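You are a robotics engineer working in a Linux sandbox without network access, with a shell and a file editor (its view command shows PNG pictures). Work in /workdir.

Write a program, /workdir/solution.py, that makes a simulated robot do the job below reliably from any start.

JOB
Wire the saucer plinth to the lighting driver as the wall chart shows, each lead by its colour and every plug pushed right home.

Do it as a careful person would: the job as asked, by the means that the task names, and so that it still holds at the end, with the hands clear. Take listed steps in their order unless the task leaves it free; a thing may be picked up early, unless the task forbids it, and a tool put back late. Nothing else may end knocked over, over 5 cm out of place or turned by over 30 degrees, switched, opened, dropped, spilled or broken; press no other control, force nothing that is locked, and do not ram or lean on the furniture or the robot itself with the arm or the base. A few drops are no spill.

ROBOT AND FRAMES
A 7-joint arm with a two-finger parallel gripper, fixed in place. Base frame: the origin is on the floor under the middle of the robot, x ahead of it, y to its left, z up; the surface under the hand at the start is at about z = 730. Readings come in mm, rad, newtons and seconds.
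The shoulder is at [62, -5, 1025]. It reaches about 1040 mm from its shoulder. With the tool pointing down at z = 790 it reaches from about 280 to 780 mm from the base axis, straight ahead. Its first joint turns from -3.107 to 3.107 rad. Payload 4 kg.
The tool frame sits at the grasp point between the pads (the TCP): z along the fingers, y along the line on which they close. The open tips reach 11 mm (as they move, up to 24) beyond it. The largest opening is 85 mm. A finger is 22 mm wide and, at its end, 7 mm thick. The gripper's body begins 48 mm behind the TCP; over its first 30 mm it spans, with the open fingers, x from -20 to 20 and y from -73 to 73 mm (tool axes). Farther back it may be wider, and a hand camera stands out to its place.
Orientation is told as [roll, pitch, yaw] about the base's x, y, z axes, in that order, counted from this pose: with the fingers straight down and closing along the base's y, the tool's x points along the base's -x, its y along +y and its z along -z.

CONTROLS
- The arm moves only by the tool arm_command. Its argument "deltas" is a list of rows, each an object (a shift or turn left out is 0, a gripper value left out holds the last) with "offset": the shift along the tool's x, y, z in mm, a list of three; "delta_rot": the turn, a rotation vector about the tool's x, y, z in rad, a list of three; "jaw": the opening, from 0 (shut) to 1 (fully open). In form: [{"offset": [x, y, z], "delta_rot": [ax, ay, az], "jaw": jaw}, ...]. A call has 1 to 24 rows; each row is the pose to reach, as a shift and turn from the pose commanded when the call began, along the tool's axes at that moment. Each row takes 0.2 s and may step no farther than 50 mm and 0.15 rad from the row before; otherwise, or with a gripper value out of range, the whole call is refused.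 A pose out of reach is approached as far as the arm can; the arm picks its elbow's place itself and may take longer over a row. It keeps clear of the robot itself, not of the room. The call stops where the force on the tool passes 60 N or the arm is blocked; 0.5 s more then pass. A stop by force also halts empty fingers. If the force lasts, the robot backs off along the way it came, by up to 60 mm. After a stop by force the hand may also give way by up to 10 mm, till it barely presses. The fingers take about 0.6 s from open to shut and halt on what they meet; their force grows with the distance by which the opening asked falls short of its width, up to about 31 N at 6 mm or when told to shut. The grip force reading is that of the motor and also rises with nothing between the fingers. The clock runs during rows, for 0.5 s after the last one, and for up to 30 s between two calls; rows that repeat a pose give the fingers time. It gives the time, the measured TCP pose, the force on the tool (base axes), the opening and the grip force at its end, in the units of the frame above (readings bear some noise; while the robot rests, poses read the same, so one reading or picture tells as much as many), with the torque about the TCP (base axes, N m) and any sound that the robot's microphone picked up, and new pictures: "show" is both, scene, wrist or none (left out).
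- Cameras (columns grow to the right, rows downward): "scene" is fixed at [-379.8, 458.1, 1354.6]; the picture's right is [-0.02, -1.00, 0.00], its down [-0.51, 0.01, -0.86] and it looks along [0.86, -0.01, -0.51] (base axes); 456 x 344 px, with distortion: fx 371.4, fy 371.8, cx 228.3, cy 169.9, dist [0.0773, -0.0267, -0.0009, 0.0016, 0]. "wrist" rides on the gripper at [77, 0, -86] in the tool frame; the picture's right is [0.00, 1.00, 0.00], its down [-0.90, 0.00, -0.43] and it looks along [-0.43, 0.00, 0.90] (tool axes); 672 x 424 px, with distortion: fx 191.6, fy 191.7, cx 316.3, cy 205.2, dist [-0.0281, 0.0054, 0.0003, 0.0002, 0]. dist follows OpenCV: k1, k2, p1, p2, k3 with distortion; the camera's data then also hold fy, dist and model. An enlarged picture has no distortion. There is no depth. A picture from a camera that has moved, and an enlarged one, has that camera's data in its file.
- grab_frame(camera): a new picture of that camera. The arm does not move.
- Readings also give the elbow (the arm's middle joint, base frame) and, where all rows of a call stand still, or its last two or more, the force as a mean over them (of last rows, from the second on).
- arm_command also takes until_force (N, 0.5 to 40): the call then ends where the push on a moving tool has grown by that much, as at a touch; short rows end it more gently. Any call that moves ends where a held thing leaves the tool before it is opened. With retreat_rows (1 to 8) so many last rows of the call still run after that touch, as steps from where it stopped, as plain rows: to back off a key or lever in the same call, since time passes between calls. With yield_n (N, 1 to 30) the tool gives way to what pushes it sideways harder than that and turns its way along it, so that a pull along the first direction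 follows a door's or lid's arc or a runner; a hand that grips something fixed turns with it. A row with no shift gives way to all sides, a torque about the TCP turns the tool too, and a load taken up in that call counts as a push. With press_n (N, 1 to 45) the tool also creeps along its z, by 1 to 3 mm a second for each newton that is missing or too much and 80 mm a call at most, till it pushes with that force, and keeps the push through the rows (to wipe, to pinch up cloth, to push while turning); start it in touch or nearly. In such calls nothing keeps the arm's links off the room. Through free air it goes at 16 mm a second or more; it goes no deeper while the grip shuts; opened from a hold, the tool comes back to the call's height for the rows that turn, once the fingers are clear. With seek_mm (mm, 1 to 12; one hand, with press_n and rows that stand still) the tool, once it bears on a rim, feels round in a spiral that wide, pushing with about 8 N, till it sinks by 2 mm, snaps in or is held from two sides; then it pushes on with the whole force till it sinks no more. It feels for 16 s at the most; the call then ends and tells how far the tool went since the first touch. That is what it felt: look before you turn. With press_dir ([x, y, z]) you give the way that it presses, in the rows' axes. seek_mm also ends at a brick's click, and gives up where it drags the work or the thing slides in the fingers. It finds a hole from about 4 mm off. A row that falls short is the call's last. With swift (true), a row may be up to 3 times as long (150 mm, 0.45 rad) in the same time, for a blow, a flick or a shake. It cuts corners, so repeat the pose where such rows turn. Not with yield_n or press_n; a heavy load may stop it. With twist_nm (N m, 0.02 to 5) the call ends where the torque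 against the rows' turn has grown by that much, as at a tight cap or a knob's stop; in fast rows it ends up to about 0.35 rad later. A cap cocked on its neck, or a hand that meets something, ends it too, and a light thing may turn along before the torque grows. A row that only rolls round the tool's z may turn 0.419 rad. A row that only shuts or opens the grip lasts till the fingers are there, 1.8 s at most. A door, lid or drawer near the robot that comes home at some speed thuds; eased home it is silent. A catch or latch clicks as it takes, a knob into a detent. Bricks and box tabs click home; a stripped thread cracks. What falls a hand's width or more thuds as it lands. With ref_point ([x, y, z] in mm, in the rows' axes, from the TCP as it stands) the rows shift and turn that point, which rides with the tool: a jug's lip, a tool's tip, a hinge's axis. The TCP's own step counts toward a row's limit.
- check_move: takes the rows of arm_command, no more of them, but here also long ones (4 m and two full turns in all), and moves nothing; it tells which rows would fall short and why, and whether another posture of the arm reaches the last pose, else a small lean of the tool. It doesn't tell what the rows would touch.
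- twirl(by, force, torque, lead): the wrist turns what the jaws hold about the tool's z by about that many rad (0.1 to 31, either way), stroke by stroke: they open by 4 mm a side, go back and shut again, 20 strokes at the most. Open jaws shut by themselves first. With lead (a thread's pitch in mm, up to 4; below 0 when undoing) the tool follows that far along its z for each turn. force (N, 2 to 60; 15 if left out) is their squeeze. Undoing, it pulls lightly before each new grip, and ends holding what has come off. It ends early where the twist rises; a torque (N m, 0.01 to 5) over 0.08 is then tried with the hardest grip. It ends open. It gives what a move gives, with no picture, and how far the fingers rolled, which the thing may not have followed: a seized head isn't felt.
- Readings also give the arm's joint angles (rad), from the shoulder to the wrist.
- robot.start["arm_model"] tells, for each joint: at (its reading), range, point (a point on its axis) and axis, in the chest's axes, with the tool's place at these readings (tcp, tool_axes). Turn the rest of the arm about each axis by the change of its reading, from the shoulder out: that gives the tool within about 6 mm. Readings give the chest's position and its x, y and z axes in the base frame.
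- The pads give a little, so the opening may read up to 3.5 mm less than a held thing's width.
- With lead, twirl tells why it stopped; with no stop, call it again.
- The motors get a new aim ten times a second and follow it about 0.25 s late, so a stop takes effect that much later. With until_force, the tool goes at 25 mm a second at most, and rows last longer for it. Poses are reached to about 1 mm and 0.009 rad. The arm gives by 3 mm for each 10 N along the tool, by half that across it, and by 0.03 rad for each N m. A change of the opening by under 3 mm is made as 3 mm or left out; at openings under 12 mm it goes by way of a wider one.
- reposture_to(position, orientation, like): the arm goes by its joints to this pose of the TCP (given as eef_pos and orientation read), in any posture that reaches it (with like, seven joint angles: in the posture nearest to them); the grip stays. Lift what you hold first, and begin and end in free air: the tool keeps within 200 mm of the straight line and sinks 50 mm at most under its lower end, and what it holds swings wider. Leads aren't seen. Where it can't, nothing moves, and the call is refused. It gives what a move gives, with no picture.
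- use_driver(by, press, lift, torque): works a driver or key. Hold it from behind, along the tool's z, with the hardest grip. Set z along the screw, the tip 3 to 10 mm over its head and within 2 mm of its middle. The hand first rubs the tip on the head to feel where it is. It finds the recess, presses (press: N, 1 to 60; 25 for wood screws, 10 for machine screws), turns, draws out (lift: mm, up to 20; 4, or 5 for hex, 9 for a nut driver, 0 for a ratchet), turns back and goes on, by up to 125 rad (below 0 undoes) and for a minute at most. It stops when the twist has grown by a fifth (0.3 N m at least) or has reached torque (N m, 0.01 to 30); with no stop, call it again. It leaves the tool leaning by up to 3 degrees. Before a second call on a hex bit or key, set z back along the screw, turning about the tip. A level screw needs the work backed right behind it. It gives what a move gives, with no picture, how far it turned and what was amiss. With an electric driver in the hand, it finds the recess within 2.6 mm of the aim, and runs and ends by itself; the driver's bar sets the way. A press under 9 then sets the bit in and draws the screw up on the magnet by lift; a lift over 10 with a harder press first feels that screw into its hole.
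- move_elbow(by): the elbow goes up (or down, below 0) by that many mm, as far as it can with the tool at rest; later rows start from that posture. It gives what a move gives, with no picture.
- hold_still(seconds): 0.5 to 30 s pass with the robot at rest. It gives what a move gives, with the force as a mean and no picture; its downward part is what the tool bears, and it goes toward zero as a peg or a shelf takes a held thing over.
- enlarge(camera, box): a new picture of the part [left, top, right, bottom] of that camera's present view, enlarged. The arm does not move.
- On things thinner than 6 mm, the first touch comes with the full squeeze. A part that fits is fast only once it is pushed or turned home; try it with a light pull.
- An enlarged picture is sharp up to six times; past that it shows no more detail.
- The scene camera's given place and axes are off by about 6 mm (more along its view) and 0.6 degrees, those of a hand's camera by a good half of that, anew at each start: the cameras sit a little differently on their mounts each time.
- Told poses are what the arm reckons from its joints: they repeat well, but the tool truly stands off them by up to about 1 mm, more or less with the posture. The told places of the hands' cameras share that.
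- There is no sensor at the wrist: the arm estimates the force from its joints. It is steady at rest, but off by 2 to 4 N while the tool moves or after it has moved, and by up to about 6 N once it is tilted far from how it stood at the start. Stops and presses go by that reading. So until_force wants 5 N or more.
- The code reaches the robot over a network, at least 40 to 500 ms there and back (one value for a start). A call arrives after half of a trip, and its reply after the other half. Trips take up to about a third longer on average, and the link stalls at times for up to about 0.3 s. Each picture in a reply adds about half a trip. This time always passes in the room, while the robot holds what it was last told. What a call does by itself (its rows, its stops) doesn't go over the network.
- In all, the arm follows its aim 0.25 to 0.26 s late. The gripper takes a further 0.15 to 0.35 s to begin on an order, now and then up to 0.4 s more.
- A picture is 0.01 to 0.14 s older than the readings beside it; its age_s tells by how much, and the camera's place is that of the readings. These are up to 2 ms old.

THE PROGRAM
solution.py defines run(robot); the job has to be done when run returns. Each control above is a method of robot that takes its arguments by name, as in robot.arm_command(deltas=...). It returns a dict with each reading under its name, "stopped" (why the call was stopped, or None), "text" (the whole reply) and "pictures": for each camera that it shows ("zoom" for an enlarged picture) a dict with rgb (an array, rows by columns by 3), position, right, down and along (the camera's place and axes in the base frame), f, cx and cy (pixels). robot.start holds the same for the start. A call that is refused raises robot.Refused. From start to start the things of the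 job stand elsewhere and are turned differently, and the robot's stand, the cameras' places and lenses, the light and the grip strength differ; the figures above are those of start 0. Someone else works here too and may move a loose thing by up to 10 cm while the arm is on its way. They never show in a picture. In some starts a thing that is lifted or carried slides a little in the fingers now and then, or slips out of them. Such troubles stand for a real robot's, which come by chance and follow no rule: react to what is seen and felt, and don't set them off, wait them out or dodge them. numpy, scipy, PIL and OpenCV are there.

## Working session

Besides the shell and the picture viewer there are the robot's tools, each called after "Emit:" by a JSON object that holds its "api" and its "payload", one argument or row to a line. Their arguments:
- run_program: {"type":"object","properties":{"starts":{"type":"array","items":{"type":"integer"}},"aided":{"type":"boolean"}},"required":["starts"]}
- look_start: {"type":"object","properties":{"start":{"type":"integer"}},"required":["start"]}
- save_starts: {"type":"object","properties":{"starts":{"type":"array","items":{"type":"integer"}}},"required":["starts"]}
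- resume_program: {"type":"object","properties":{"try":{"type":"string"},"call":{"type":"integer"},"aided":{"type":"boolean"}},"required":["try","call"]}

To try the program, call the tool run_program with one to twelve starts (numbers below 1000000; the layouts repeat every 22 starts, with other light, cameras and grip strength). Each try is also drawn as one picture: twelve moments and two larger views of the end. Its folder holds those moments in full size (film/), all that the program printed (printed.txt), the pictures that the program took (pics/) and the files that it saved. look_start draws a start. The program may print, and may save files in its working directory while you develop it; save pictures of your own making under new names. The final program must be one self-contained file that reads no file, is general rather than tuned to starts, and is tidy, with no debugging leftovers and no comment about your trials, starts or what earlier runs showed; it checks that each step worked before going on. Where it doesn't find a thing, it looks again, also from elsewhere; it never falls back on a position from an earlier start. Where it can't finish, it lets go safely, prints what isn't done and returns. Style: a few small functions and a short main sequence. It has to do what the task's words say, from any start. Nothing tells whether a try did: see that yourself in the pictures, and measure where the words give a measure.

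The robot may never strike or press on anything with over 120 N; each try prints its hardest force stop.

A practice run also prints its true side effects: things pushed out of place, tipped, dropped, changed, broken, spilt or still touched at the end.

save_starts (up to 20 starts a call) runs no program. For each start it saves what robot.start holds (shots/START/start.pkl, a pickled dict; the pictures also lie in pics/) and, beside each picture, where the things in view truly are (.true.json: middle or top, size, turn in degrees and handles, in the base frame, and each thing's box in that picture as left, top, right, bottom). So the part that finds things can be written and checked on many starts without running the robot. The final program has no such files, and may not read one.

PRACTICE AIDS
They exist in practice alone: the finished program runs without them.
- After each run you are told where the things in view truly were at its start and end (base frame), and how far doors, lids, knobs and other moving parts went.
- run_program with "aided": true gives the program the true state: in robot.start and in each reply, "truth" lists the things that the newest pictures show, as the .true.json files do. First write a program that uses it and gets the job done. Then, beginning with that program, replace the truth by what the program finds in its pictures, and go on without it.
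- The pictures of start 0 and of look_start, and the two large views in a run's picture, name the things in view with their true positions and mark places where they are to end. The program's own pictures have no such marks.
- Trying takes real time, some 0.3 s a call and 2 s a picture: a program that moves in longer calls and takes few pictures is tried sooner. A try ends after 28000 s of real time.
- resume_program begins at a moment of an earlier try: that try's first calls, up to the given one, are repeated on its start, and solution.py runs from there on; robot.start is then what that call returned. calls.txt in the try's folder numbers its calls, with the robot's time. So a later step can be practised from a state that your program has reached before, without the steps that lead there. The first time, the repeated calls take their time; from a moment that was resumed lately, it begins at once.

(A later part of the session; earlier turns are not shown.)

View /workdir/my/scenes0.png

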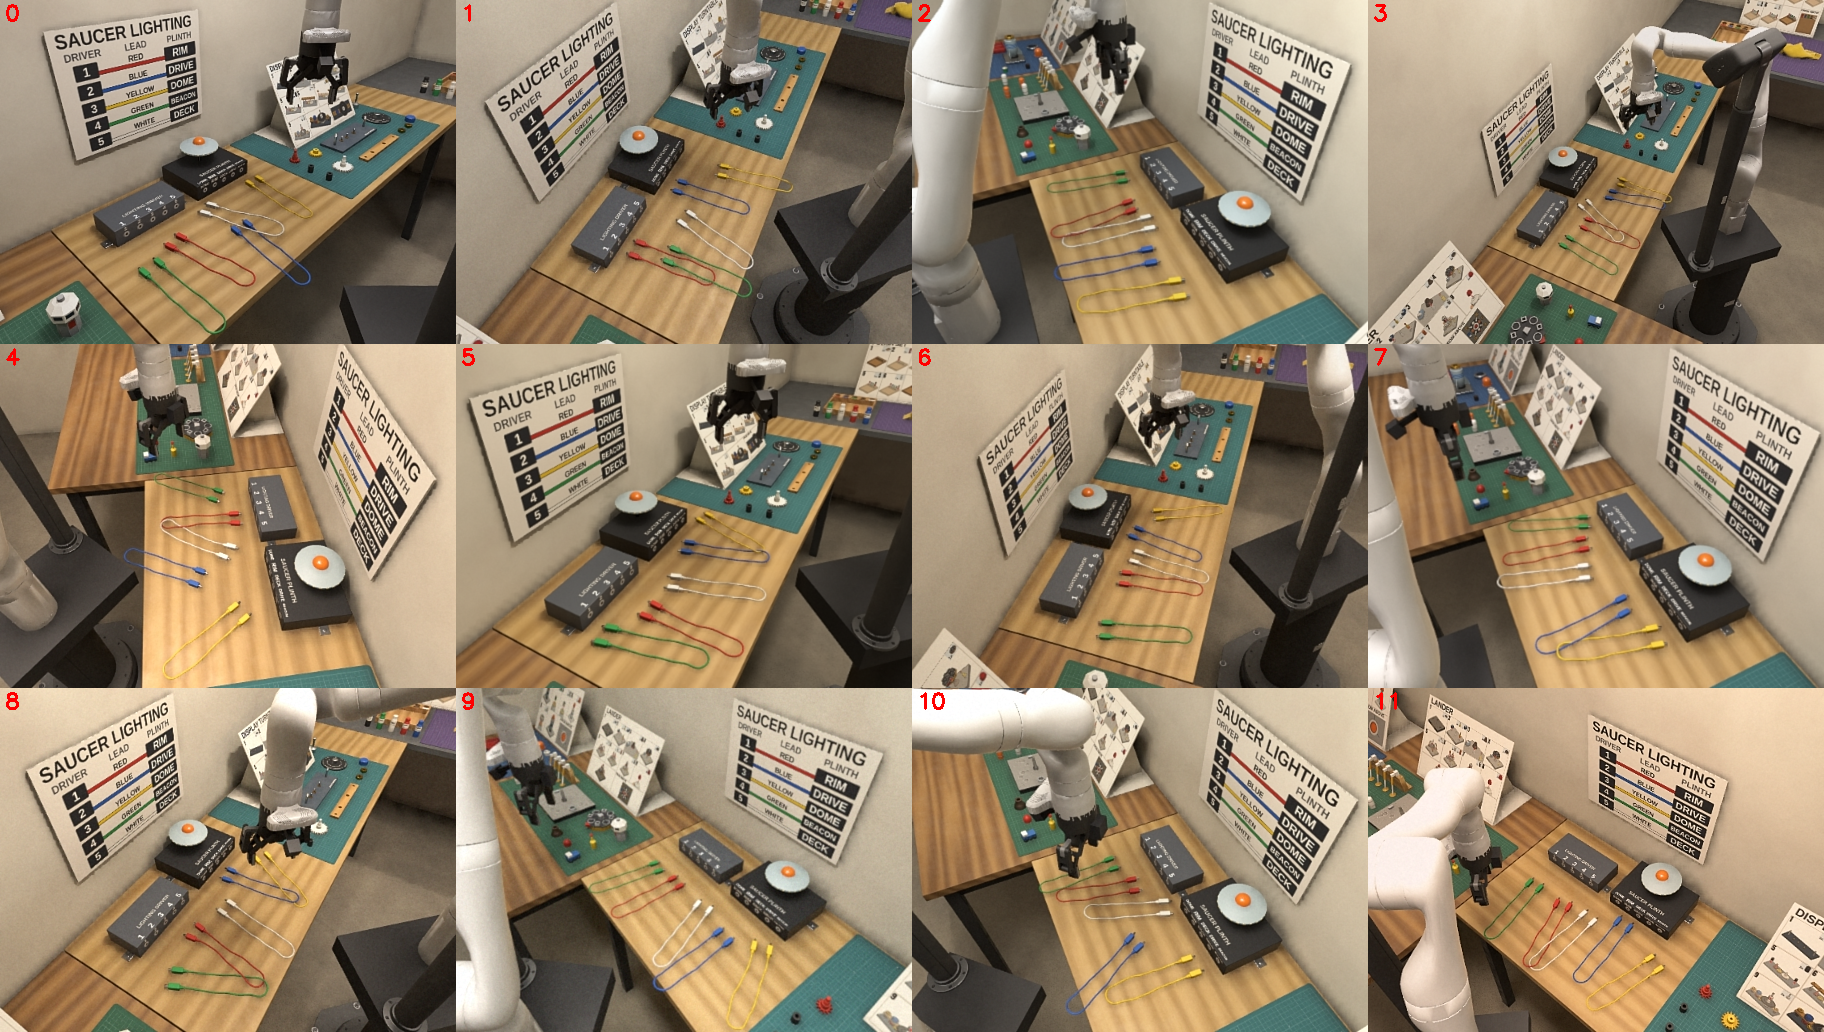

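View /workdir/my/scenes1.png

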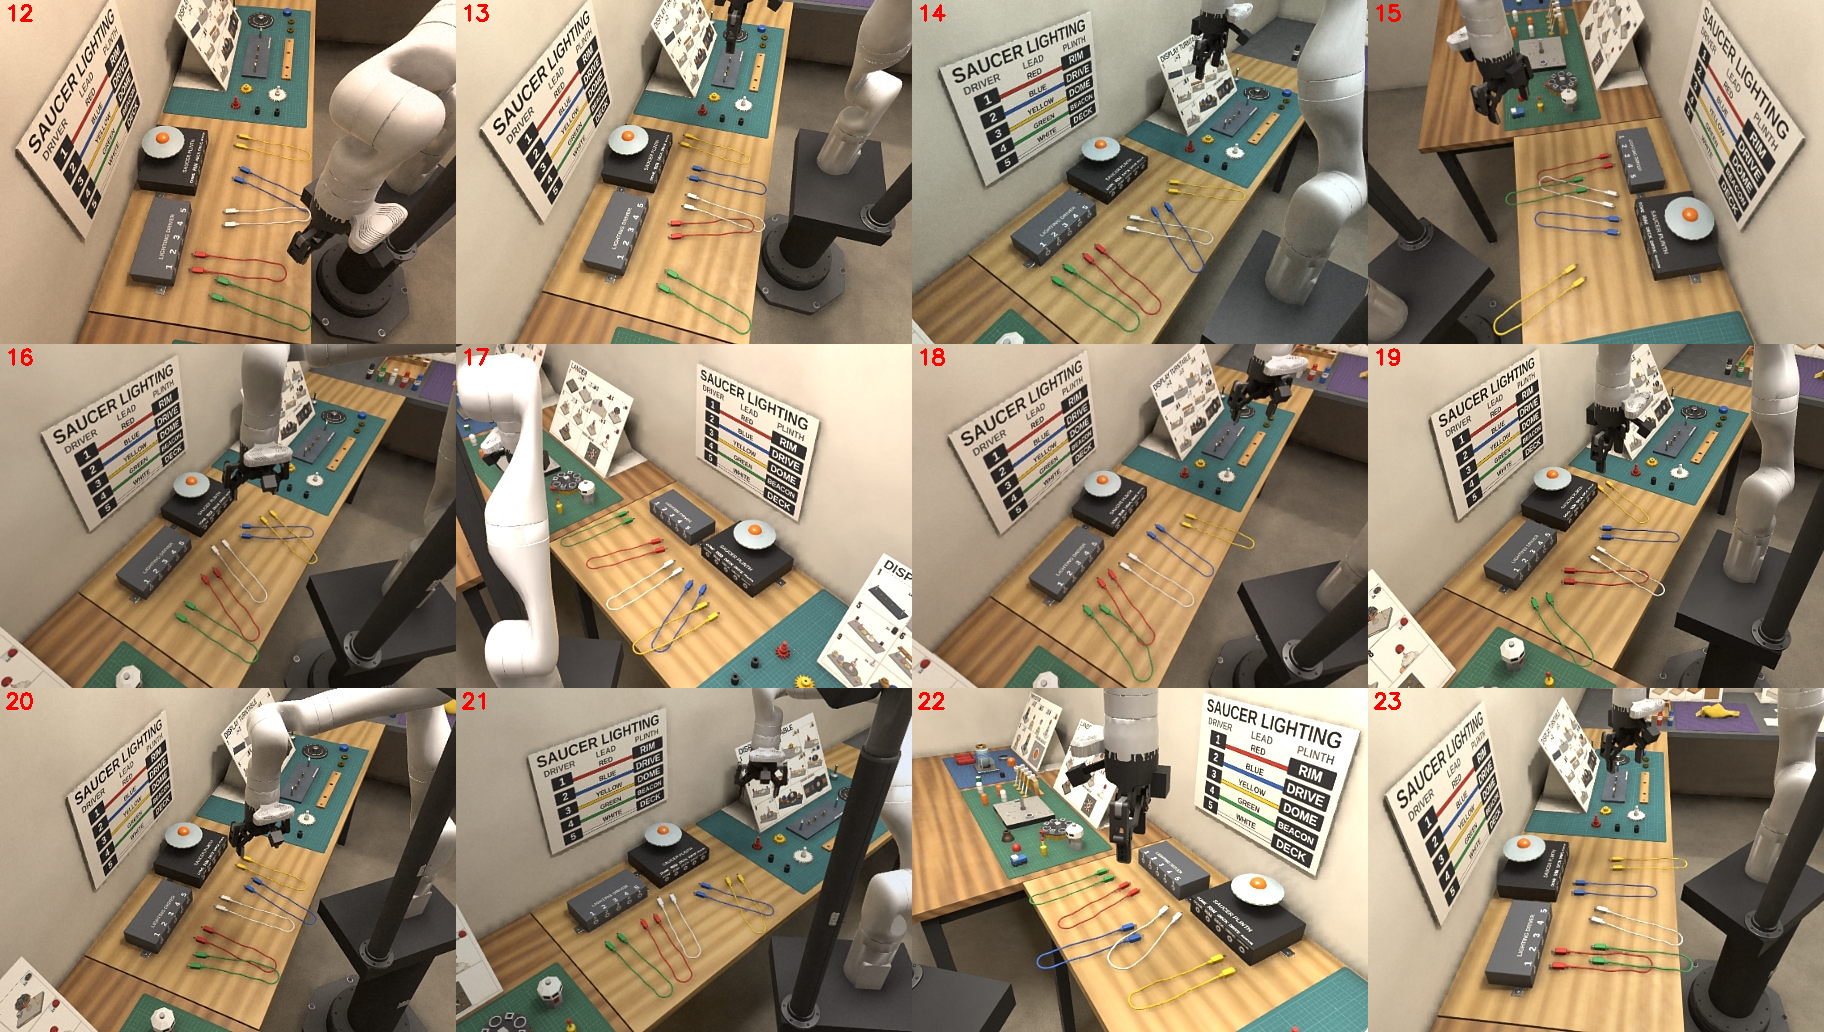

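View /workdir/my/wrists0.png

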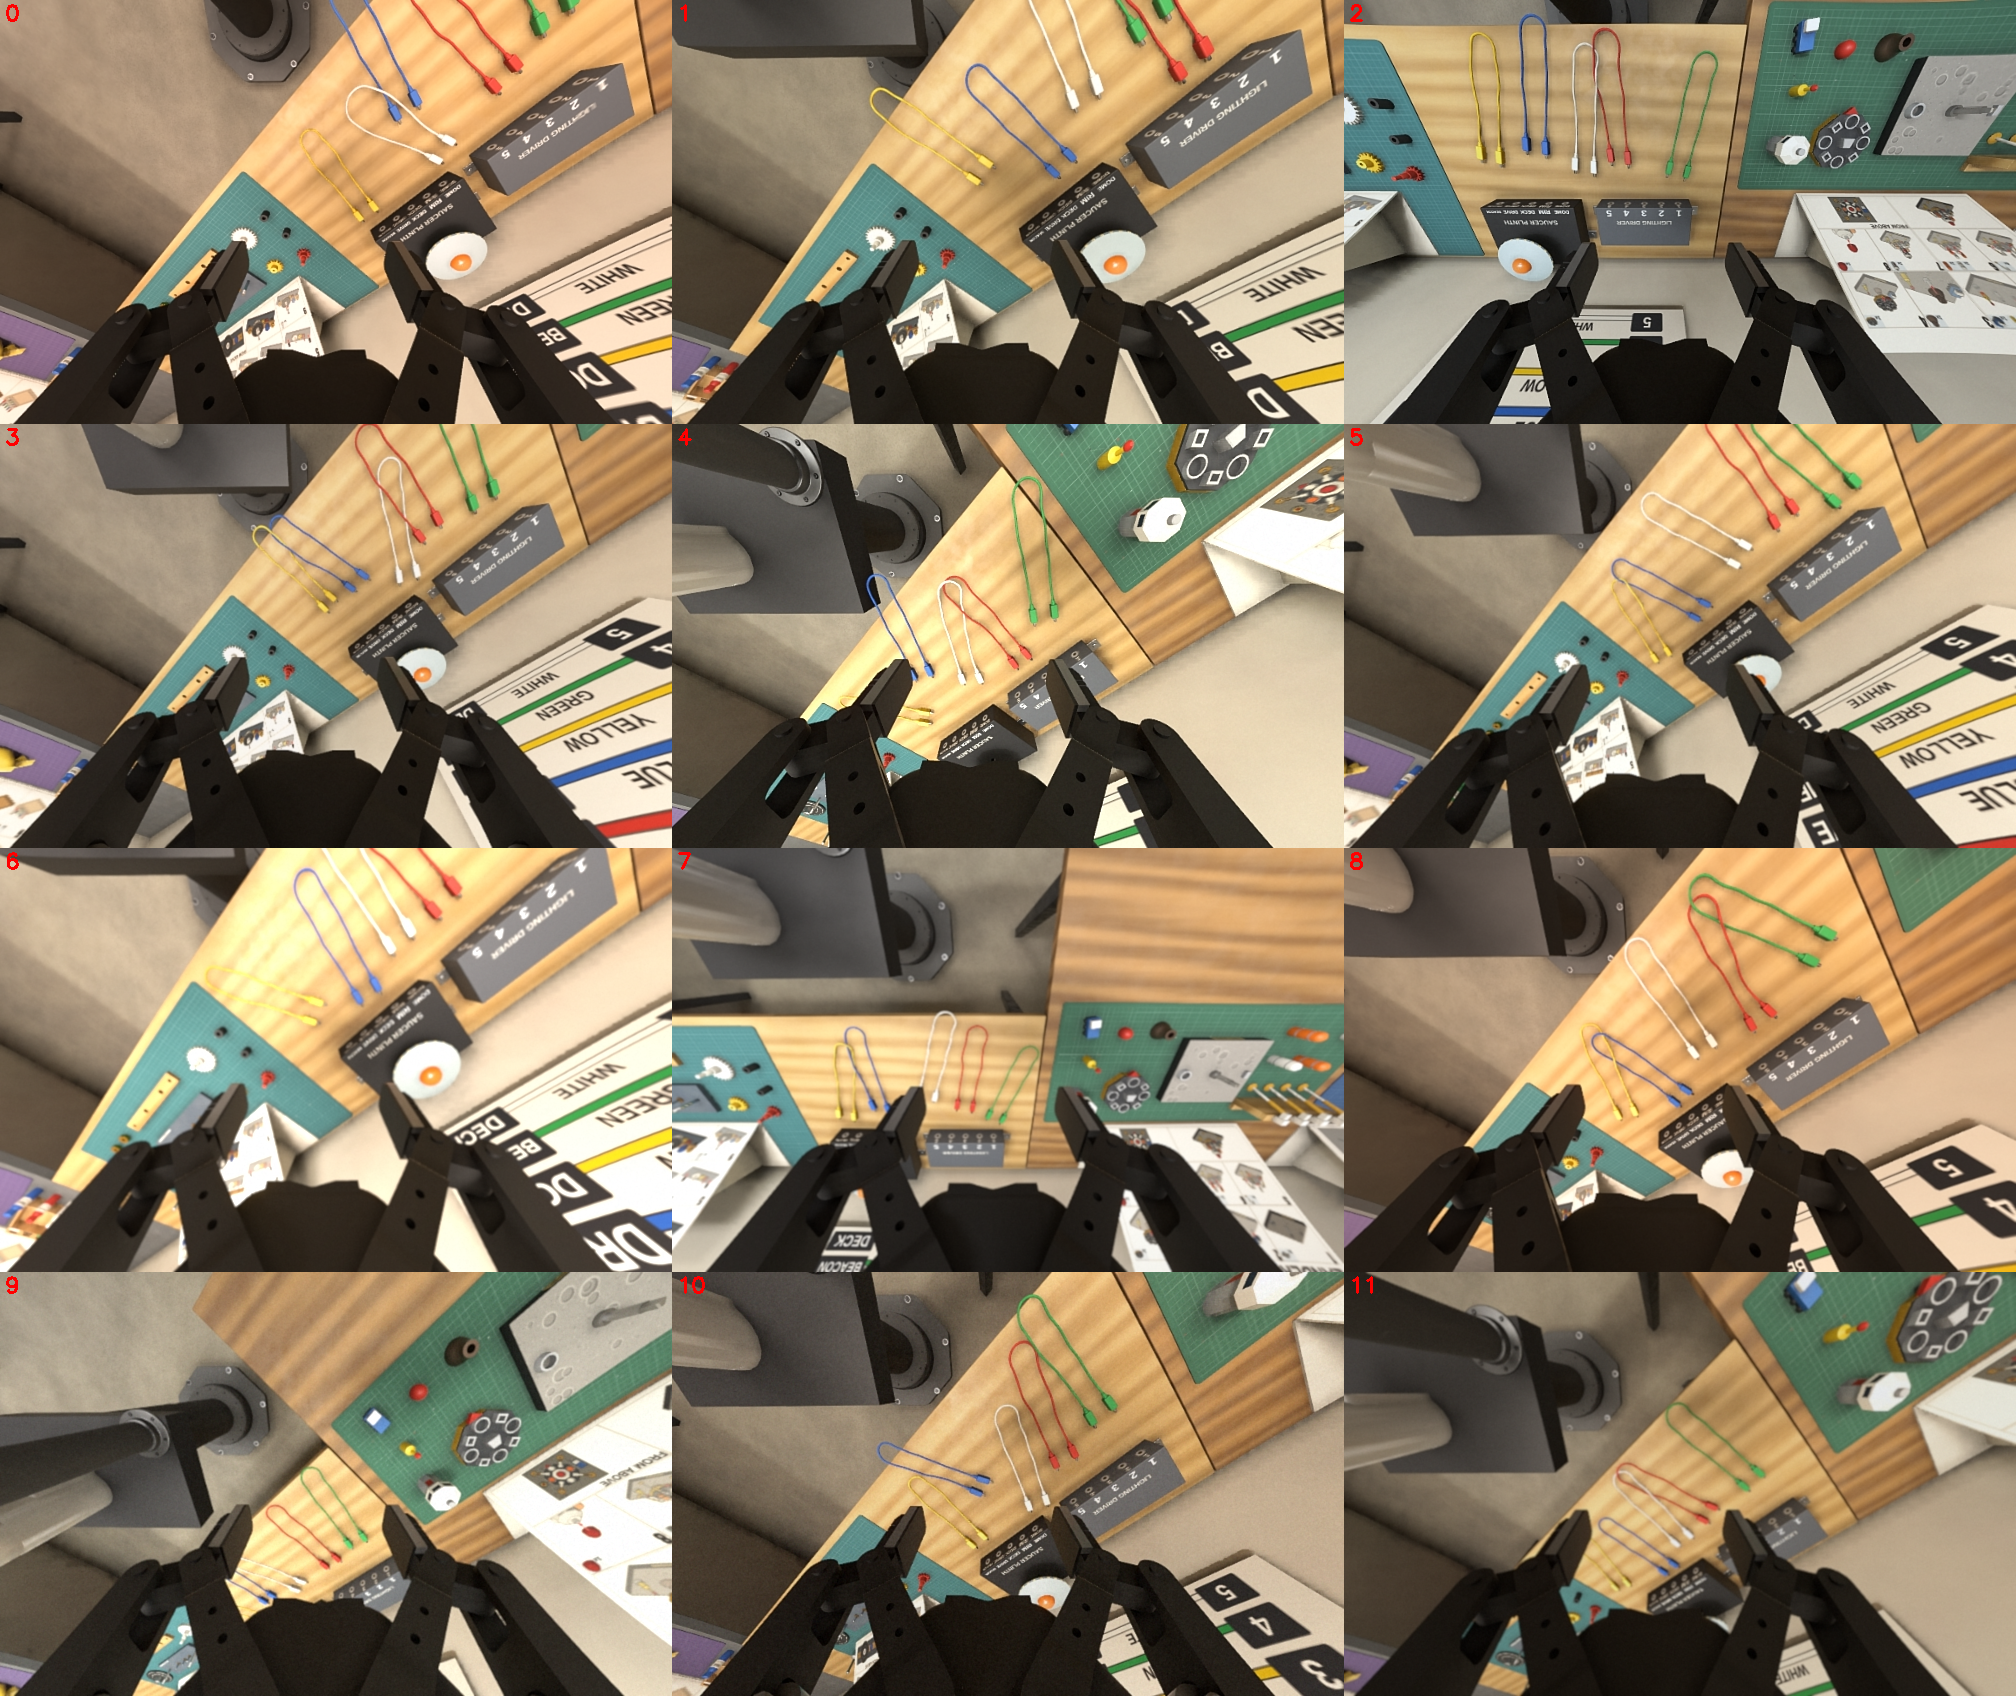

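```bash
cd /workdir && python3 -c "
import pickle,json,numpy as np
names=set()
for s in list(range(26))+[44,45]:
    d=pickle.load(open(f'shots/{s}/start.pkl','rb'))
    T=json.load(open(f'shots/{s}/pics/000_scene.true.json'))['things']
    T2=json.load(open(f'shots/{s}/pics/000_wrist.true.json'))['things']
    for t in T+T2: names.add(t['name'])
    print(s,d['eef_pos'],d['orientation'],d['chest position'],np.round(d['pictures']['scene']['position']), d['pictures']['scene']['f'], d['pictures']['wrist']['f'], d['joint angles'])
    print('    ',[(t['name'][:2],[int(x) for x in t['centre']],int(t['yaw'])) for t in T if 'plug' in t['name']])
print(names)
"
```

```text
0 [448.5, 258.5, 1041.3] [0.0, -0.002, 0.0] [-0.1, -0.1, 1024.7] [-380.  458. 1355.] 371.4 191.6 [0.391, 0.405, -0.295, 1.382, 0.119, 1.37, 2.454]
     [('gr', [209, 637, 736], -44), ('gr', [237, 609, 736], -44), ('re', [289, 590, 736], -34), ('re', [322, 567, 736], -34), ('wh', [414, 513, 736], -23), ('wh', [450, 497, 736], -23), ('bl', [343, 433, 736], -52), ('bl', [368, 401, 736], -52), ('ye', [555, 385, 736], -50), ('ye', [581, 354, 736], -50)]
1 [333.1, 317.0, 1001.7] [0.0, 0.0, 0.0] [0.1, 0.0, 1025.0] [-286.  665. 1594.] 356.8 191.6 [0.833, 0.305, -0.033, 1.641, 0.01, 1.196, 2.274]
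     [('gr', [115, 562, 736], -44), ('gr', [144, 534, 736], -44), ('re', [162, 642, 736], -41), ('re', [192, 616, 736], -41), ('wh', [212, 490, 736], -58), ('wh', [233, 456, 736], -58), ('bl', [321, 467, 736], -41), ('bl', [352, 441, 736], -41), ('ye', [334, 316, 736], -35), ('ye', [367, 293, 736], -35)]
2 [466.1, 279.8, 1060.5] [0.002, -0.002, 0.001] [-0.1, -0.0, 1024.7] [ 191. -505. 1449.] 376.3 191.6 [0.463, 0.457, -0.23, 1.232, 0.101, 1.463, 2.461]
     [('gr', [497, 338, 736], -102), ('gr', [488, 299, 736], -102), ('re', [467, 209, 736], -88), ('re', [461, 173, 736], -87), ('wh', [486, 135, 736], -97), ('wh', [480, 95, 736], -102), ('bl', [446, 37, 736], -102), ('bl', [437, -2, 736], -102), ('ye', [464, -68, 736], -104), ('ye', [454, -106, 736], -104)]
3 [326.0, 266.1, 1083.2] [0.0, 0.0, 0.0] [-0.1, 0.0, 1024.7] [-807.  802. 2092.] 458.8 191.6 [0.702, 0.159, -0.096, 1.564, 0.016, 1.419, 2.342]
     [('gr', [162, 605, 736], -53), ('gr', [186, 573, 736], -53), ('re', [214, 510, 736], -50), ('re', [246, 481, 736], -41), ('wh', [316, 489, 736], -65), ('wh', [328, 453, 736], -71), ('bl', [325, 372, 736], -33), ('bl', [352, 345, 736], -35), ('ye', [374, 302, 736], -41), ('ye', [401, 285, 736], -46)]
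4 [109.5, 446.6, 993.1] [0.0, 0.0, 0.0] [-0.1, 0.1, 1024.8] [ 652.  -24. 1575.] 361.3 191.6 [1.408, 0.382, -0.072, 1.557, 0.03, 1.204, 1.656]
     [('gr', [160, 577, 736], -76), ('gr', [170, 538, 736], -76), ('re', [254, 531, 736], -50), ('re', [278, 506, 736], -56), ('wh', [318, 432, 736], -71), ('wh', [320, 393, 736], -77), ('bl', [299, 321, 736], -74), ('bl', [310, 283, 736], -74), ('ye', [429, 293, 736], -12), ('ye', [468, 284, 736], -12)]
5 [248.6, 365.3, 1076.0] [0.0, -0.002, 0.0] [0.1, 0.1, 1024.6] [-477.  698. 1398.] 390.3 191.6 [1.075, 0.241, -0.021, 1.484, 0.005, 1.417, 2.044]
     [('gr', [75, 717, 736], -31), ('gr', [106, 692, 736], -30), ('re', [116, 616, 736], -42), ('re', [142, 588, 736], -49), ('wh', [184, 537, 736], -25), ('wh', [220, 520, 736], -25), ('bl', [307, 468, 736], -27), ('bl', [342, 448, 736], -28), ('ye', [435, 385, 736], -61), ('ye', [455, 351, 736], -61)]
6 [384.5, 335.0, 1032.0] [0.002, -0.002, 0.0] [-0.1, 0.1, 1024.7] [-547.  902. 1740.] 458.8 191.6 [0.721, 0.394, -0.119, 1.41, 0.047, 1.337, 2.3]
     [('gr', [68, 673, 736], -31), ('gr', [103, 652, 736], -31), ('re', [194, 557, 736], -37), ('re', [227, 534, 736], -37), ('wh', [253, 496, 736], -49), ('wh', [280, 466, 736], -49), ('bl', [346, 452, 736], -55), ('bl', [369, 419, 736], -55), ('ye', [377, 339, 736], -18), ('ye', [415, 326, 736], -18)]
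7 [217.4, 405.0, 1039.8] [0.0, 0.0, 0.0] [0.0, 0.2, 1025.0] [ 200. -347. 1515.] 386.5 191.6 [1.204, 0.312, 0.009, 1.501, -0.003, 1.328, 1.946]
     [('gr', [520, 444, 736], -112), ('gr', [505, 407, 736], -111), ('re', [478, 364, 736], -100), ('re', [471, 325, 736], -100), ('wh', [444, 270, 736], -108), ('wh', [432, 232, 736], -108), ('bl', [487, 140, 736], -84), ('bl', [474, 102, 736], -84), ('ye', [512, 41, 736], -103), ('ye', [503, 2, 736], -103)]
8 [246.9, 387.7, 992.9] [0.0, 0.0, 0.0] [0.1, -0.0, 1024.6] [-267.  621. 1544.] 351.2 191.6 [1.133, 0.339, 0.019, 1.621, -0.007, 1.182, 2.03]
     [('gr', [130, 644, 736], -20), ('gr', [167, 631, 736], -20), ('re', [249, 584, 736], -37), ('re', [274, 556, 736], -54), ('wh', [307, 488, 736], -53), ('wh', [331, 456, 736], -53), ('bl', [421, 447, 736], -37), ('bl', [453, 424, 736], -43), ('ye', [479, 333, 736], -73), ('ye', [490, 295, 736], -73)]
9 [-58.8, 484.5, 998.6] [-0.002, 0.002, 0.0] [0.0, 0.0, 1024.7] [ 399. -194. 1503.] 341.4 191.6 [1.677, 0.501, -0.215, 1.361, 0.105, 1.292, 1.248]
     [('gr', [190, 596, 736], -57), ('gr', [212, 563, 736], -57), ('re', [261, 536, 736], -48), ('re', [288, 506, 736], -48), ('wh', [349, 442, 736], -27), ('wh', [384, 424, 736], -27), ('bl', [413, 355, 736], -44), ('bl', [442, 327, 736], -44), ('ye', [507, 324, 736], -12), ('ye', [546, 316, 736], -12)]
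10 [211.4, 408.7, 1006.1] [0.002, 0.0, 0.0] [-0.0, 0.1, 1024.8] [ 491.  -26. 1595.] 373.2 191.6 [1.138, 0.342, -0.105, 1.574, 0.037, 1.225, 1.894]
     [('gr', [158, 624, 736], -43), ('gr', [186, 595, 736], -50), ('re', [249, 576, 736], -56), ('re', [271, 542, 736], -61), ('wh', [359, 536, 736], -67), ('wh', [375, 499, 736], -67), ('bl', [311, 398, 736], -19), ('bl', [341, 382, 736], -26), ('ye', [462, 394, 736], -51), ('ye', [492, 366, 736], -50)]
11 [86.3, 423.1, 1000.9] [0.002, 0.0, -0.001] [-0.0, 0.1, 1024.8] [ 286. -263. 1902.] 458.8 191.6 [1.48, 0.318, -0.037, 1.627, 0.012, 1.197, 1.621]
     [('gr', [162, 623, 736], -38), ('gr', [194, 598, 736], -38), ('re', [244, 538, 736], -26), ('re', [280, 522, 736], -32), ('wh', [320, 492, 736], -49), ('wh', [347, 462, 736], -48), ('bl', [421, 461, 736], -42), ('bl', [451, 434, 736], -42), ('ye', [493, 334, 736], -62), ('ye', [512, 299, 736], -62)]
12 [1.9, 460.4, 1021.0] [0.002, 0.002, 0.0] [-0.1, -0.1, 1024.6] [-124.  753. 1610.] 360.3 191.6 [1.635, 0.393, -0.084, 1.447, 0.031, 1.3, 1.419]
     [('gr', [105, 613, 736], -56), ('gr', [128, 580, 736], -56), ('re', [186, 614, 736], -43), ('re', [216, 586, 736], -43), ('wh', [238, 476, 736], -32), ('wh', [269, 451, 736], -34), ('bl', [338, 369, 736], -61), ('bl', [355, 333, 736], -66), ('ye', [435, 288, 736], -52), ('ye', [460, 256, 736], -52)]
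13 [417.5, -31.8, 1093.8] [0.002, 0.0, -0.001] [0.1, -0.1, 1024.7] [ 343.  776. 1596.] 343.7 191.6 [1.026, 0.513, 1.768, 1.614, -0.504, 1.628, -2.405]
     [('gr', [457, 502, 736], -104), ('gr', [447, 464, 736], -104), ('re', [465, 362, 736], -69), ('re', [476, 324, 736], -74), ('wh', [453, 265, 736], -91), ('wh', [453, 227, 736], -96), ('bl', [462, 162, 736], -90), ('bl', [462, 122, 736], -90), ('ye', [523, 36, 736], -98), ('ye', [518, -3, 736], -98)]
14 [445.3, -263.1, 1072.6] [0.0, 0.0, 0.0] [-0.0, 0.0, 1024.9] [  73.  576. 1492.] 355.1 191.6 [-0.309, 0.387, 0.456, 1.318, -0.168, 1.475, -2.391]
     [('gr', [499, 304, 736], -88), ('gr', [500, 264, 736], -88), ('re', [482, 214, 736], -97), ('re', [477, 175, 736], -97), ('wh', [451, 77, 736], -66), ('wh', [466, 40, 736], -67), ('bl', [436, -15, 737], -122), ('bl', [413, -53, 737], -119), ('ye', [436, -116, 736], -62), ('ye', [455, -151, 736], -62)]
15 [97.9, 453.8, 1062.7] [0.004, 0.002, 0.0] [-0.0, 0.0, 1024.7] [ 592.   92. 1598.] 353.6 191.6 [1.489, 0.349, 0.007, 1.375, -0.005, 1.415, 1.66]
     [('gr', [184, 558, 736], -40), ('gr', [215, 533, 737], -42), ('re', [197, 676, 736], -38), ('re', [229, 651, 736], -39), ('wh', [295, 572, 736], -73), ('wh', [306, 534, 736], -73), ('bl', [345, 507, 736], -62), ('bl', [363, 471, 736], -62), ('ye', [332, 327, 736], -21), ('ye', [370, 312, 736], -21)]
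16 [236.5, 378.8, 1039.2] [0.0, 0.002, 0.0] [0.0, 0.0, 1024.8] [-286.  554. 1570.] 335.6 191.6 [1.121, 0.276, -0.014, 1.555, 0.002, 1.311, 2.009]
     [('gr', [116, 592, 736], -44), ('gr', [144, 564, 736], -44), ('re', [216, 512, 736], -68), ('re', [230, 475, 736], -68), ('wh', [311, 465, 736], -67), ('wh', [326, 428, 736], -67), ('bl', [344, 358, 736], -18), ('bl', [383, 347, 736], -16), ('ye', [394, 283, 736], -68), ('ye', [415, 245, 737], -68)]
17 [-83.4, 452.0, 996.7] [0.0, -0.002, -0.002] [0.1, -0.0, 1024.7] [ 381. -427. 1712.] 458.8 191.6 [1.642, 0.463, -0.363, 1.454, 0.168, 1.257, 1.117]
     [('gr', [68, 692, 736], -51), ('gr', [93, 661, 736], -51), ('re', [196, 575, 736], -64), ('re', [213, 539, 736], -64), ('wh', [246, 486, 736], -45), ('wh', [274, 457, 736], -45), ('bl', [311, 411, 736], -23), ('bl', [349, 398, 736], -20), ('ye', [351, 343, 736], -55), ('ye', [381, 311, 736], -48)]
18 [434.9, 149.3, 1090.3] [0.0, 0.0, 0.0] [0.0, 0.1, 1024.9] [-221.  612. 1579.] 332.2 191.6 [-0.375, 0.41, -1.133, 1.44, 0.37, 1.522, 2.4]
     [('gr', [182, 646, 736], -60), ('gr', [173, 601, 736], -50), ('re', [254, 598, 736], -67), ('re', [273, 564, 736], -71), ('wh', [291, 524, 736], -49), ('wh', [317, 493, 736], -49), ('bl', [382, 417, 736], -57), ('bl', [404, 383, 736], -57), ('ye', [395, 298, 736], -38), ('ye', [427, 274, 736], -38)]
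19 [395.2, 148.2, 1090.8] [0.0, 0.002, 0.004] [0.0, -0.0, 1024.9] [  14.  935. 1693.] 458.8 191.6 [-0.318, 0.229, -0.918, 1.55, 0.182, 1.456, 2.534]
     [('gr', [494, 363, 736], -128), ('gr', [470, 331, 736], -128), ('re', [454, 257, 736], -65), ('re', [474, 223, 736], -65), ('wh', [431, 152, 737], -100), ('wh', [433, 112, 736], -100), ('bl', [444, 57, 736], -65), ('bl', [461, 21, 736], -65), ('ye', [570, -142, 736], -115), ('ye', [553, -178, 736], -115)]
20 [159.9, 431.0, 1028.0] [0.0, 0.002, 0.0] [-0.0, -0.0, 1024.8] [-562.  788. 1805.] 458.8 191.6 [1.318, 0.339, -0.03, 1.503, 0.009, 1.299, 1.794]
     [('gr', [80, 632, 736], -27), ('gr', [107, 608, 736], -29), ('re', [153, 593, 736], -44), ('re', [179, 563, 736], -47), ('wh', [237, 504, 736], -43), ('wh', [266, 476, 736], -43), ('bl', [278, 394, 736], -59), ('bl', [298, 360, 736], -59), ('ye', [372, 384, 736], -49), ('ye', [399, 354, 736], -49)]
21 [480.1, 254.2, 992.5] [-0.002, -0.002, 0.0] [-0.1, -0.1, 1024.7] [-666.  412. 1726.] 458.8 191.6 [0.3, 0.508, -0.391, 1.4, 0.197, 1.271, 2.435]
     [('gr', [109, 648, 736], -43), ('gr', [138, 620, 736], -43), ('re', [190, 565, 736], -58), ('re', [211, 531, 736], -58), ('wh', [276, 529, 736], -64), ('wh', [293, 493, 736], -64), ('bl', [314, 411, 736], -23), ('bl', [352, 397, 736], -22), ('ye', [376, 327, 737], -72), ('ye', [391, 289, 736], -66)]
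22 [398.4, 277.7, 1068.4] [0.002, 0.0, -0.002] [-0.0, 0.2, 1024.9] [ 537. -234. 1383.] 392.5 191.6 [0.513, 0.319, -0.243, 1.412, 0.075, 1.419, 2.384]
     [('gr', [209, 637, 736], -44), ('gr', [237, 609, 736], -44), ('re', [289, 590, 736], -34), ('re', [322, 567, 736], -34), ('wh', [414, 513, 736], -23), ('wh', [450, 497, 736], -23), ('bl', [343, 433, 736], -52), ('bl', [368, 401, 736], -52), ('ye', [555, 385, 736], -50), ('ye', [581, 354, 736], -50)]
23 [364.7, 280.2, 1051.5] [0.0, -0.002, 0.002] [0.0, 0.2, 1024.9] [-284.  880. 1486.] 374.4 191.6 [0.635, 0.264, -0.141, 1.536, 0.038, 1.344, 2.363]
     [('gr', [115, 562, 736], -44), ('gr', [144, 534, 736], -44), ('re', [162, 642, 736], -41), ('re', [192, 616, 736], -41), ('wh', [212, 490, 736], -58), ('wh', [233, 456, 736], -58), ('bl', [321, 467, 736], -41), ('bl', [352, 441, 736], -41), ('ye', [334, 316, 736], -35), ('ye', [367, 293, 736], -35)]
24 [337.6, 300.4, 1032.3] [0.0, 0.0, 0.002] [0.1, 0.0, 1024.7] [  41. -385. 1490.] 367.5 191.6 [0.726, 0.264, -0.126, 1.599, 0.035, 1.281, 2.286]
     [('gr', [497, 338, 736], -102), ('gr', [489, 298, 736], -102), ('re', [467, 209, 736], -88), ('re', [462, 173, 736], -87), ('wh', [486, 135, 736], -97), ('wh', [480, 95, 736], -102), ('bl', [446, 37, 736], -102), ('bl', [437, -2, 736], -102), ('ye', [464, -68, 736], -104), ('ye', [454, -106, 736], -104)]
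25 [420.3, 185.9, 1056.6] [0.002, 0.0, 0.0] [-0.1, 0.1, 1024.7] [-357.  441. 1510.] 338.3 191.6 [0.016, 0.293, -0.614, 1.536, 0.169, 1.367, 2.498]
     [('gr', [162, 605, 736], -53), ('gr', [186, 573, 736], -53), ('re', [214, 510, 736], -50), ('re', [246, 481, 736], -41), ('wh', [316, 489, 736], -65), ('wh', [328, 453, 736], -71), ('bl', [325, 372, 736], -33), ('bl', [352, 345, 736], -35), ('ye', [374, 302, 736], -41), ('ye', [401, 285, 736], -46)]
44 [474.7, 95.6, 1055.2] [0.0, 0.0, 0.0] [0.1, 0.0, 1024.9] [-196.  752. 1473.] 350.1 191.6 [-0.463, 0.478, -1.084, 1.468, 0.424, 1.447, 2.515]
     [('gr', [209, 637, 736], -44), ('gr', [237, 609, 736], -44), ('re', [289, 590, 736], -34), ('re', [322, 567, 736], -34), ('wh', [414, 513, 736], -23), ('wh', [450, 497, 736], -23), ('bl', [343, 433, 736], -52), ('bl', [368, 401, 736], -52), ('ye', [555, 385, 736], -50), ('ye', [581, 354, 736], -50)]
45 [124.1, 442.8, 1056.1] [0.0, 0.0, 0.0] [-0.0, 0.1, 1024.8] [-513.  583. 1359.] 410.3 191.6 [1.375, 0.337, -0.072, 1.415, 0.024, 1.389, 1.695]
     [('gr', [115, 562, 736], -44), ('gr', [144, 534, 736], -44), ('re', [162, 642, 736], -41), ('re', [192, 616, 736], -41), ('wh', [212, 490, 736], -58), ('wh', [233, 456, 736], -58), ('bl', [321, 467, 736], -41), ('bl', [352, 441, 736], -41), ('ye', [334, 316, 736], -35), ('ye', [367, 293, 736], -35)]
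{'white plug', 'blue plug', 'blue lead', 'yellow plug', 'white lead', 'red plug', 'green lead', 'rover', 'green plug', 'crew cabin', 'red lead', 'spacer', 'yellow lead'}
```

```bash
cd /workdir && cat > solution.py <<'EOF'
import numpy as np, cv2, pickle
from scipy.spatial.transform import Rotation as Rot
R0=np.diag([-1.,1,-1])
def rot(r): return Rot.from_euler('xyz',r['orientation']).as_matrix()@R0
def down(yaw,pitch=0): return Rot.from_euler('xyz',[0,pitch,yaw]).as_matrix()@R0
class Arm:
    def __init__(s,robot):
        s.robot=robot; s.r=robot.start; s.p=np.array(s.r['eef_pos'],float); s.R=rot(s.r)
    def move(s,p,R=None,jaw=None,show='none',step=40,**kw):
        R=s.R if R is None else R
        p=np.array(p,float)
        d=s.R.T@(p-s.p); w=Rot.from_matrix(s.R.T@R).as_rotvec()
        n=max(1,int(np.ceil(max(np.linalg.norm(d)/step,np.linalg.norm(w)/0.13))))
        rows=[dict(offset=list(d*k/n),delta_rot=list(w*k/n)) for k in range(1,n+1)]
        if jaw is not None:
            for r in rows: r['jaw']=jaw
        if show!='none': kw['show']=show
        s.r=s.robot.arm_command(deltas=rows,**kw)
        s.p,s.R=p,R
        print(s.r['text'])
        return s.r
def run(robot):
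    a=Arm(robot)
    z=robot.enlarge(camera='scene',box=[80,130,260,260])
    print(z['text'], {k:(v.shape if hasattr(v,'shape') and v.size>9 else v) for k,v in z['pictures']['zoom'].items()})
    robot.enlarge(camera='scene',box=[90,180,190,255])
    robot.enlarge(camera='scene',box=[160,130,260,205])
    # look at the boxes
    yaw=np.radians(50)
    a.move([380,560,880],down(yaw),show='both')
    z=robot.enlarge(camera='wrist',box=[216,100,416,226])
    print(z['text'], {k:(v.shape if hasattr(v,'shape') and v.size>9 else v) for k,v in z['pictures']['zoom'].items()})
    a.move([330,640,830],down(yaw),show='both')
    robot.enlarge(camera='wrist',box=[166,50,466,240])
    a.move([322,567,790],down(np.radians(56)),show='both')
    robot.enlarge(camera='wrist',box=[256,100,376,220])
    a.move([322,567,850],down(np.radians(56)))
    a.move([540,460,850],down(yaw),show='both')
    robot.enlarge(camera='wrist',box=[166,50,466,240])
    a.move([450,497,850],down(np.radians(-23)),show='both')
    a.move([450,497,790],down(np.radians(-23)),show='both')
    robot.enlarge(camera='wrist',box=[256,100,376,220])
EOF
```

```text
(no output)
```

Emit:
{"api": "run_program", "payload": {
  "starts": [0]
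}}

```text
start 0: the program ran to its end; ended at 17 s after 15 calls; force stops 0; side effects: none; picture: runs/003_start0/film.png
truly, at the start (base frame, mm): green lead middle [138.0, 534.0, 733.0]; green plug middle [209.0, 637.0, 736.0], turned -44.0 degrees; green plug middle [237.0, 609.0, 736.0], turned -44.0 degrees; red lead middle [236.0, 477.0, 733.0]; red plug middle [289.0, 590.0, 736.0], turned -34.0 degrees; red plug middle [322.0, 567.0, 736.0], turned -34.0 degrees; white lead middle [381.0, 394.0, 734.0]; white plug middle [414.0, 513.0, 736.0], turned -23.0 degrees; white plug middle [450.0, 497.0, 736.0], turned -23.0 degrees; blue lead middle [259.0, 342.0, 732.0]; blue plug middle [343.0, 433.0, 736.0], turned -52.0 degrees; blue plug middle [368.0, 401.0, 736.0], turned -52.0 degrees; yellow lead middle [474.0, 291.0, 732.0]; yellow plug middle [555.0, 385.0, 736.0], turned -50.0 degrees; yellow plug middle [581.0, 354.0, 736.0], turned -50.0 degrees; spacer middle [580.0, 141.0, 743.0], turned -45.0 degrees
truly, at the end (base frame, mm): green lead middle [138.0, 534.0, 733.0]; green plug middle [209.0, 637.0, 736.0], turned -44.0 degrees; green plug middle [237.0, 609.0, 736.0], turned -44.0 degrees; red lead middle [236.0, 477.0, 733.0]; red plug middle [289.0, 590.0, 736.0], turned -34.0 degrees; red plug middle [322.0, 567.0, 736.0], turned -34.0 degrees; white lead middle [381.0, 394.0, 734.0]; white plug middle [414.0, 513.0, 736.0], turned -23.0 degrees; white plug middle [450.0, 497.0, 736.0], turned -23.0 degrees; blue lead middle [259.0, 342.0, 732.0]; blue plug middle [343.0, 433.0, 736.0], turned -52.0 degrees; blue plug middle [368.0, 401.0, 736.0], turned -52.0 degrees; yellow lead middle [474.0, 291.0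, 732.0]; yellow plug middle [555.0, 385.0, 736.0], turned -50.0 degrees; yellow plug middle [581.0, 354.0, 736.0], turned -50.0 degrees; spacer middle [626.0, 187.0, 743.0], turned -45.0 degrees
0.0, 0.873]
force: [1.4, 2.6, -0.9]
ft_torque: [-0.25, 0.28, -0.11]
gripper_width: 85.0
grasp_force: 0.0
joint angles: [1.07, 1.185, -0.415, 0.586, 0.391, 1.415, 2.716]
elbow: [252.0, 338.1, 1185.9]
joints allow a turn about the tool's z of: [6.109, -0.349]
chest position: [-0.1, -0.1, 1024.7]
chest axes: [[1.0, 0.0001, 0.0], [-0.0001, 1.0, 0.0], [0.0, 0.0, 1.0]]
time_s: 8.3
eef_pos: [321.8, 567.4, 789.6]
orientation: [-0.002, -0.001, 0.976]
force: [0.6, 2.0, -0.8]
ft_torque: [-0.23, 0.09, -0.08]
gripper_width: 85.0
grasp_force: 0.0
joint angles: [0.948, 1.04, -0.442, 1.089, 0.431, 1.096, 2.728]
elbow: [275.9, 290.0, 1240.0]
joints allow a turn about the tool's z of: [6.283, -0.524]
chest position: [-0.1, -0.1, 1024.7]
chest axes: [[1.0, 0.0, 0.0], [0.0, 1.0, 0.0], [0.0, 0.0, 1.0]]
time_s: 10.6
eef_pos: [321.8, 567.4, 849.3]
orientation: [-0.002, -0.001, 0.976]
force: [0.9, 1.6, -1.9]
ft_torque: [-0.1, 0.11, -0.02]
gripper_width: 85.0
grasp_force: 0.1
joint angles: [0.942, 0.97, -0.469, 1.037, 0.412, 1.218, 2.745]
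elbow: [268.0, 276.0, 1265.0]
joints allow a turn about the tool's z of: [6.283, -0.349]
chest position: [-0.1, -0.1, 1024.7]
chest axes: [[1.0, 0.0, 0.0], [0.0, 1.0, 0.0], [0.0, 0.0, 1.0]]
time_s: 12.6
eef_pos: [540.1, 459.6, 849.4]
orientation: [0.005, 0.0, 0.871]
force: [1.3, 2.5, -1.4]
ft_torque: [-0.34, 0.17, -0.04]
gripper_width: 85.0
grasp_force: 0.0
joint angles: [0.602, 1.08, -0.489, 0.789, 0.435, 1.347, 3.061]
elbow: [367.9, 205.2, 1226.0]
joints allow a turn about the tool's z of: [6.283, 0.0]
chest position: [-0.1, -0.1, 1024.7]
chest axes: [[1.0, 0.0, 0.0], [0.0, 1.0, 0.0], [0.0, 0.0, 1.0]]
time_s: 15.7
eef_pos: [450.5, 496.6, 849.6]
orientation: [0.0, -0.004, -0.403]
force: [1.9, 2.0, -0.7]
ft_torque: [-0.25, 0.27, 0.12]
gripper_width: 85.0
grasp_force: 0.0
joint angles: [0.805, 0.953, -0.243, 1.002, 0.215, 1.208, 1.714]
elbow: [301.0, 243.2, 1270.2]
joints allow a turn about the tool's z of: [5.411, -1.571]
chest position: [-0.1, -0.1, 1024.7]
chest axes: [[1.0, 0.0, 0.0], [0.0, 1.0, 0.0], [0.0, 0.0, 1.0]]
time_s: 16.9
eef_pos: [450.1, 497.1, 790.7]
orientation: [0.004, -0.004, -0.399]
force: [0.8, 1.3, 3.9]
ft_torque: [-0.01, 0.13, 0.04]
gripper_width: 85.4
grasp_force: 0.2
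joint angles: [0.803, 1.021, -0.237, 1.059, 0.234, 1.08, 1.703]
elbow: [313.1, 254.0, 1245.9]
joints allow a turn about the tool's z of: [5.411, -1.571]
chest position: [-0.2, -0.1, 1024.7]
chest axes: [[1.0, 0.0, 0.0001], [0.0, 1.0, 0.0], [-0.0001, 0.0, 1.0]]
```

```bash
cd /workdir && ls -R runs/003_start0 && cat runs/003_start0/calls.txt | cut -c1-200 && head -40 runs/003_start0/printed.txt
```

```text
runs/003_start0:
calls.txt
film
film.png
pics
printed.txt
solution.py

runs/003_start0/film:
00_0s.png
01_4s.png
02_4s.png
03_6s.png
04_8s.png
05_8s.png
06_13s.png
07_13s.png
08_16s.png
09_17s.png
10_17s.png
11_17s.png

runs/003_start0/pics:
000_scene.json
000_scene.png
000_wrist.json
000_wrist.png
001_zoom.json
001_zoom.png
002_zoom.json
002_zoom.png
003_zoom.json
003_zoom.png
004_scene.json
004_scene.png
004_wrist.json
004_wrist.png
005_zoom.json
005_zoom.png
006_scene.json
006_scene.png
006_wrist.json
006_wrist.png
007_zoom.json
007_zoom.png
008_scene.json
008_scene.png
008_wrist.json
008_wrist.png
009_zoom.json
009_zoom.png
011_scene.json
011_scene.png
011_wrist.json
011_wrist.png
012_zoom.json
012_zoom.png
013_scene.json
013_scene.png
013_wrist.json
013_wrist.png
014_scene.json
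014_scene.png
014_wrist.json
014_wrist.png
015_zoom.json
015_zoom.png
1 0.1 s enlarge
2 0.4 s enlarge
3 0.7 s enlarge
4 4.0 s arm_command
5 4.3 s enlarge
6 5.8 s arm_command
7 6.2 s enlarge
8 8.3 s arm_command
9 8.7 s enlarge
10 10.6 s arm_command
11 12.6 s arm_command
12 12.9 s enlarge
13 15.7 s arm_command
14 16.9 s arm_command
15 17.3 s enlarge
2.55 times; it has an f, cx and cy of its own {'position': array([-379.8,  458.1, 1354.6]), 'right': array([-0.0171, -0.9999,  0.    ]), 'down': array([-0.5126,  0.0088, -0.8586]), 'along': array([ 0.8585, -0.0147, -0.5127]), 'f': 948.4, 'cx': 375.0, 'cy': 109.8, 'age_s': 0.04, 'rgb': (347, 456, 3)}
time_s: 4.0
eef_pos: [381.0, 559.5, 881.2]
orientation: [0.005, -0.001, 0.871]
force: [2.2, 2.6, -1.4]
ft_torque: [-0.24, 0.35, -0.01]
gripper_width: 85.0
grasp_force: 0.0
joint angles: [0.887, 0.984, -0.443, 0.88, 0.372, 1.339, 2.782]
elbow: [285.0, 266.9, 1260.0]
joints allow a turn about the tool's z of: [6.283, -0.349]
chest position: [-0.1, -0.1, 1024.7]
chest axes: [[1.0, 0.0, 0.0], [0.0, 1.0, 0.0], [0.0, 0.0, 1.0]]
3.31 times; it has an f, cx and cy of its own {'position': array([331.4, 500.1, 967.3]), 'right': array([-0.7647,  0.6444,  0.0039]), 'down': array([0.5827, 0.6889, 0.4313]), 'along': array([ 0.2752,  0.3322, -0.9022]), 'f': 633.3, 'cx': 337.0, 'cy': 353.0, 'age_s': 0.029, 'rgb': (422, 672, 3)}
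time_s: 5.8
eef_pos: [330.2, 638.9, 829.9]
orientation: [-0.002, 0.0, 0.873]
force: [1.4, 2.6, -0.9]
ft_torque: [-0.25, 0.28, -0.11]
gripper_width: 85.0
grasp_force: 0.0
joint angles: [1.07, 1.185, -0.415, 0.586, 0.391, 1.415, 2.716]
elbow: [252.0, 338.1, 1185.9]
joints allow a turn about the tool's z of: [6.109, -0.349]
chest position: [-0.1, -0.1, 1024.7]
chest axes: [[1.0, 0.0001, 0.0], [-0.0001, 1.0, 0.0], [0.0, 0.0, 1.0]]
time_s: 8.3
eef_pos: [321.8, 567.4, 789.6]
orientation: [-0.002, -0.001, 0.976]
force: [0.6, 2.0, -0.8]
ft_torque: [-0.23, 0.09, -0.08]
gripper_width: 85.0
grasp_force: 0.0
joint angles: [0.948, 1.04, -0.442, 1.089, 0.431, 1.096, 2.728]
elbow: [275.9, 290.0, 1240.0]
joints allow a turn about the tool's z of: [6.283, -0.524]
chest position: [-0.1, -0.1, 1024.7]
chest axes: [[1.0, 0.0, 0.0], [0.0, 1.0, 0.0], [0.0, 0.0, 1.0]]
time_s: 10.6
eef_pos: [321.8, 567.4, 849.3]
```

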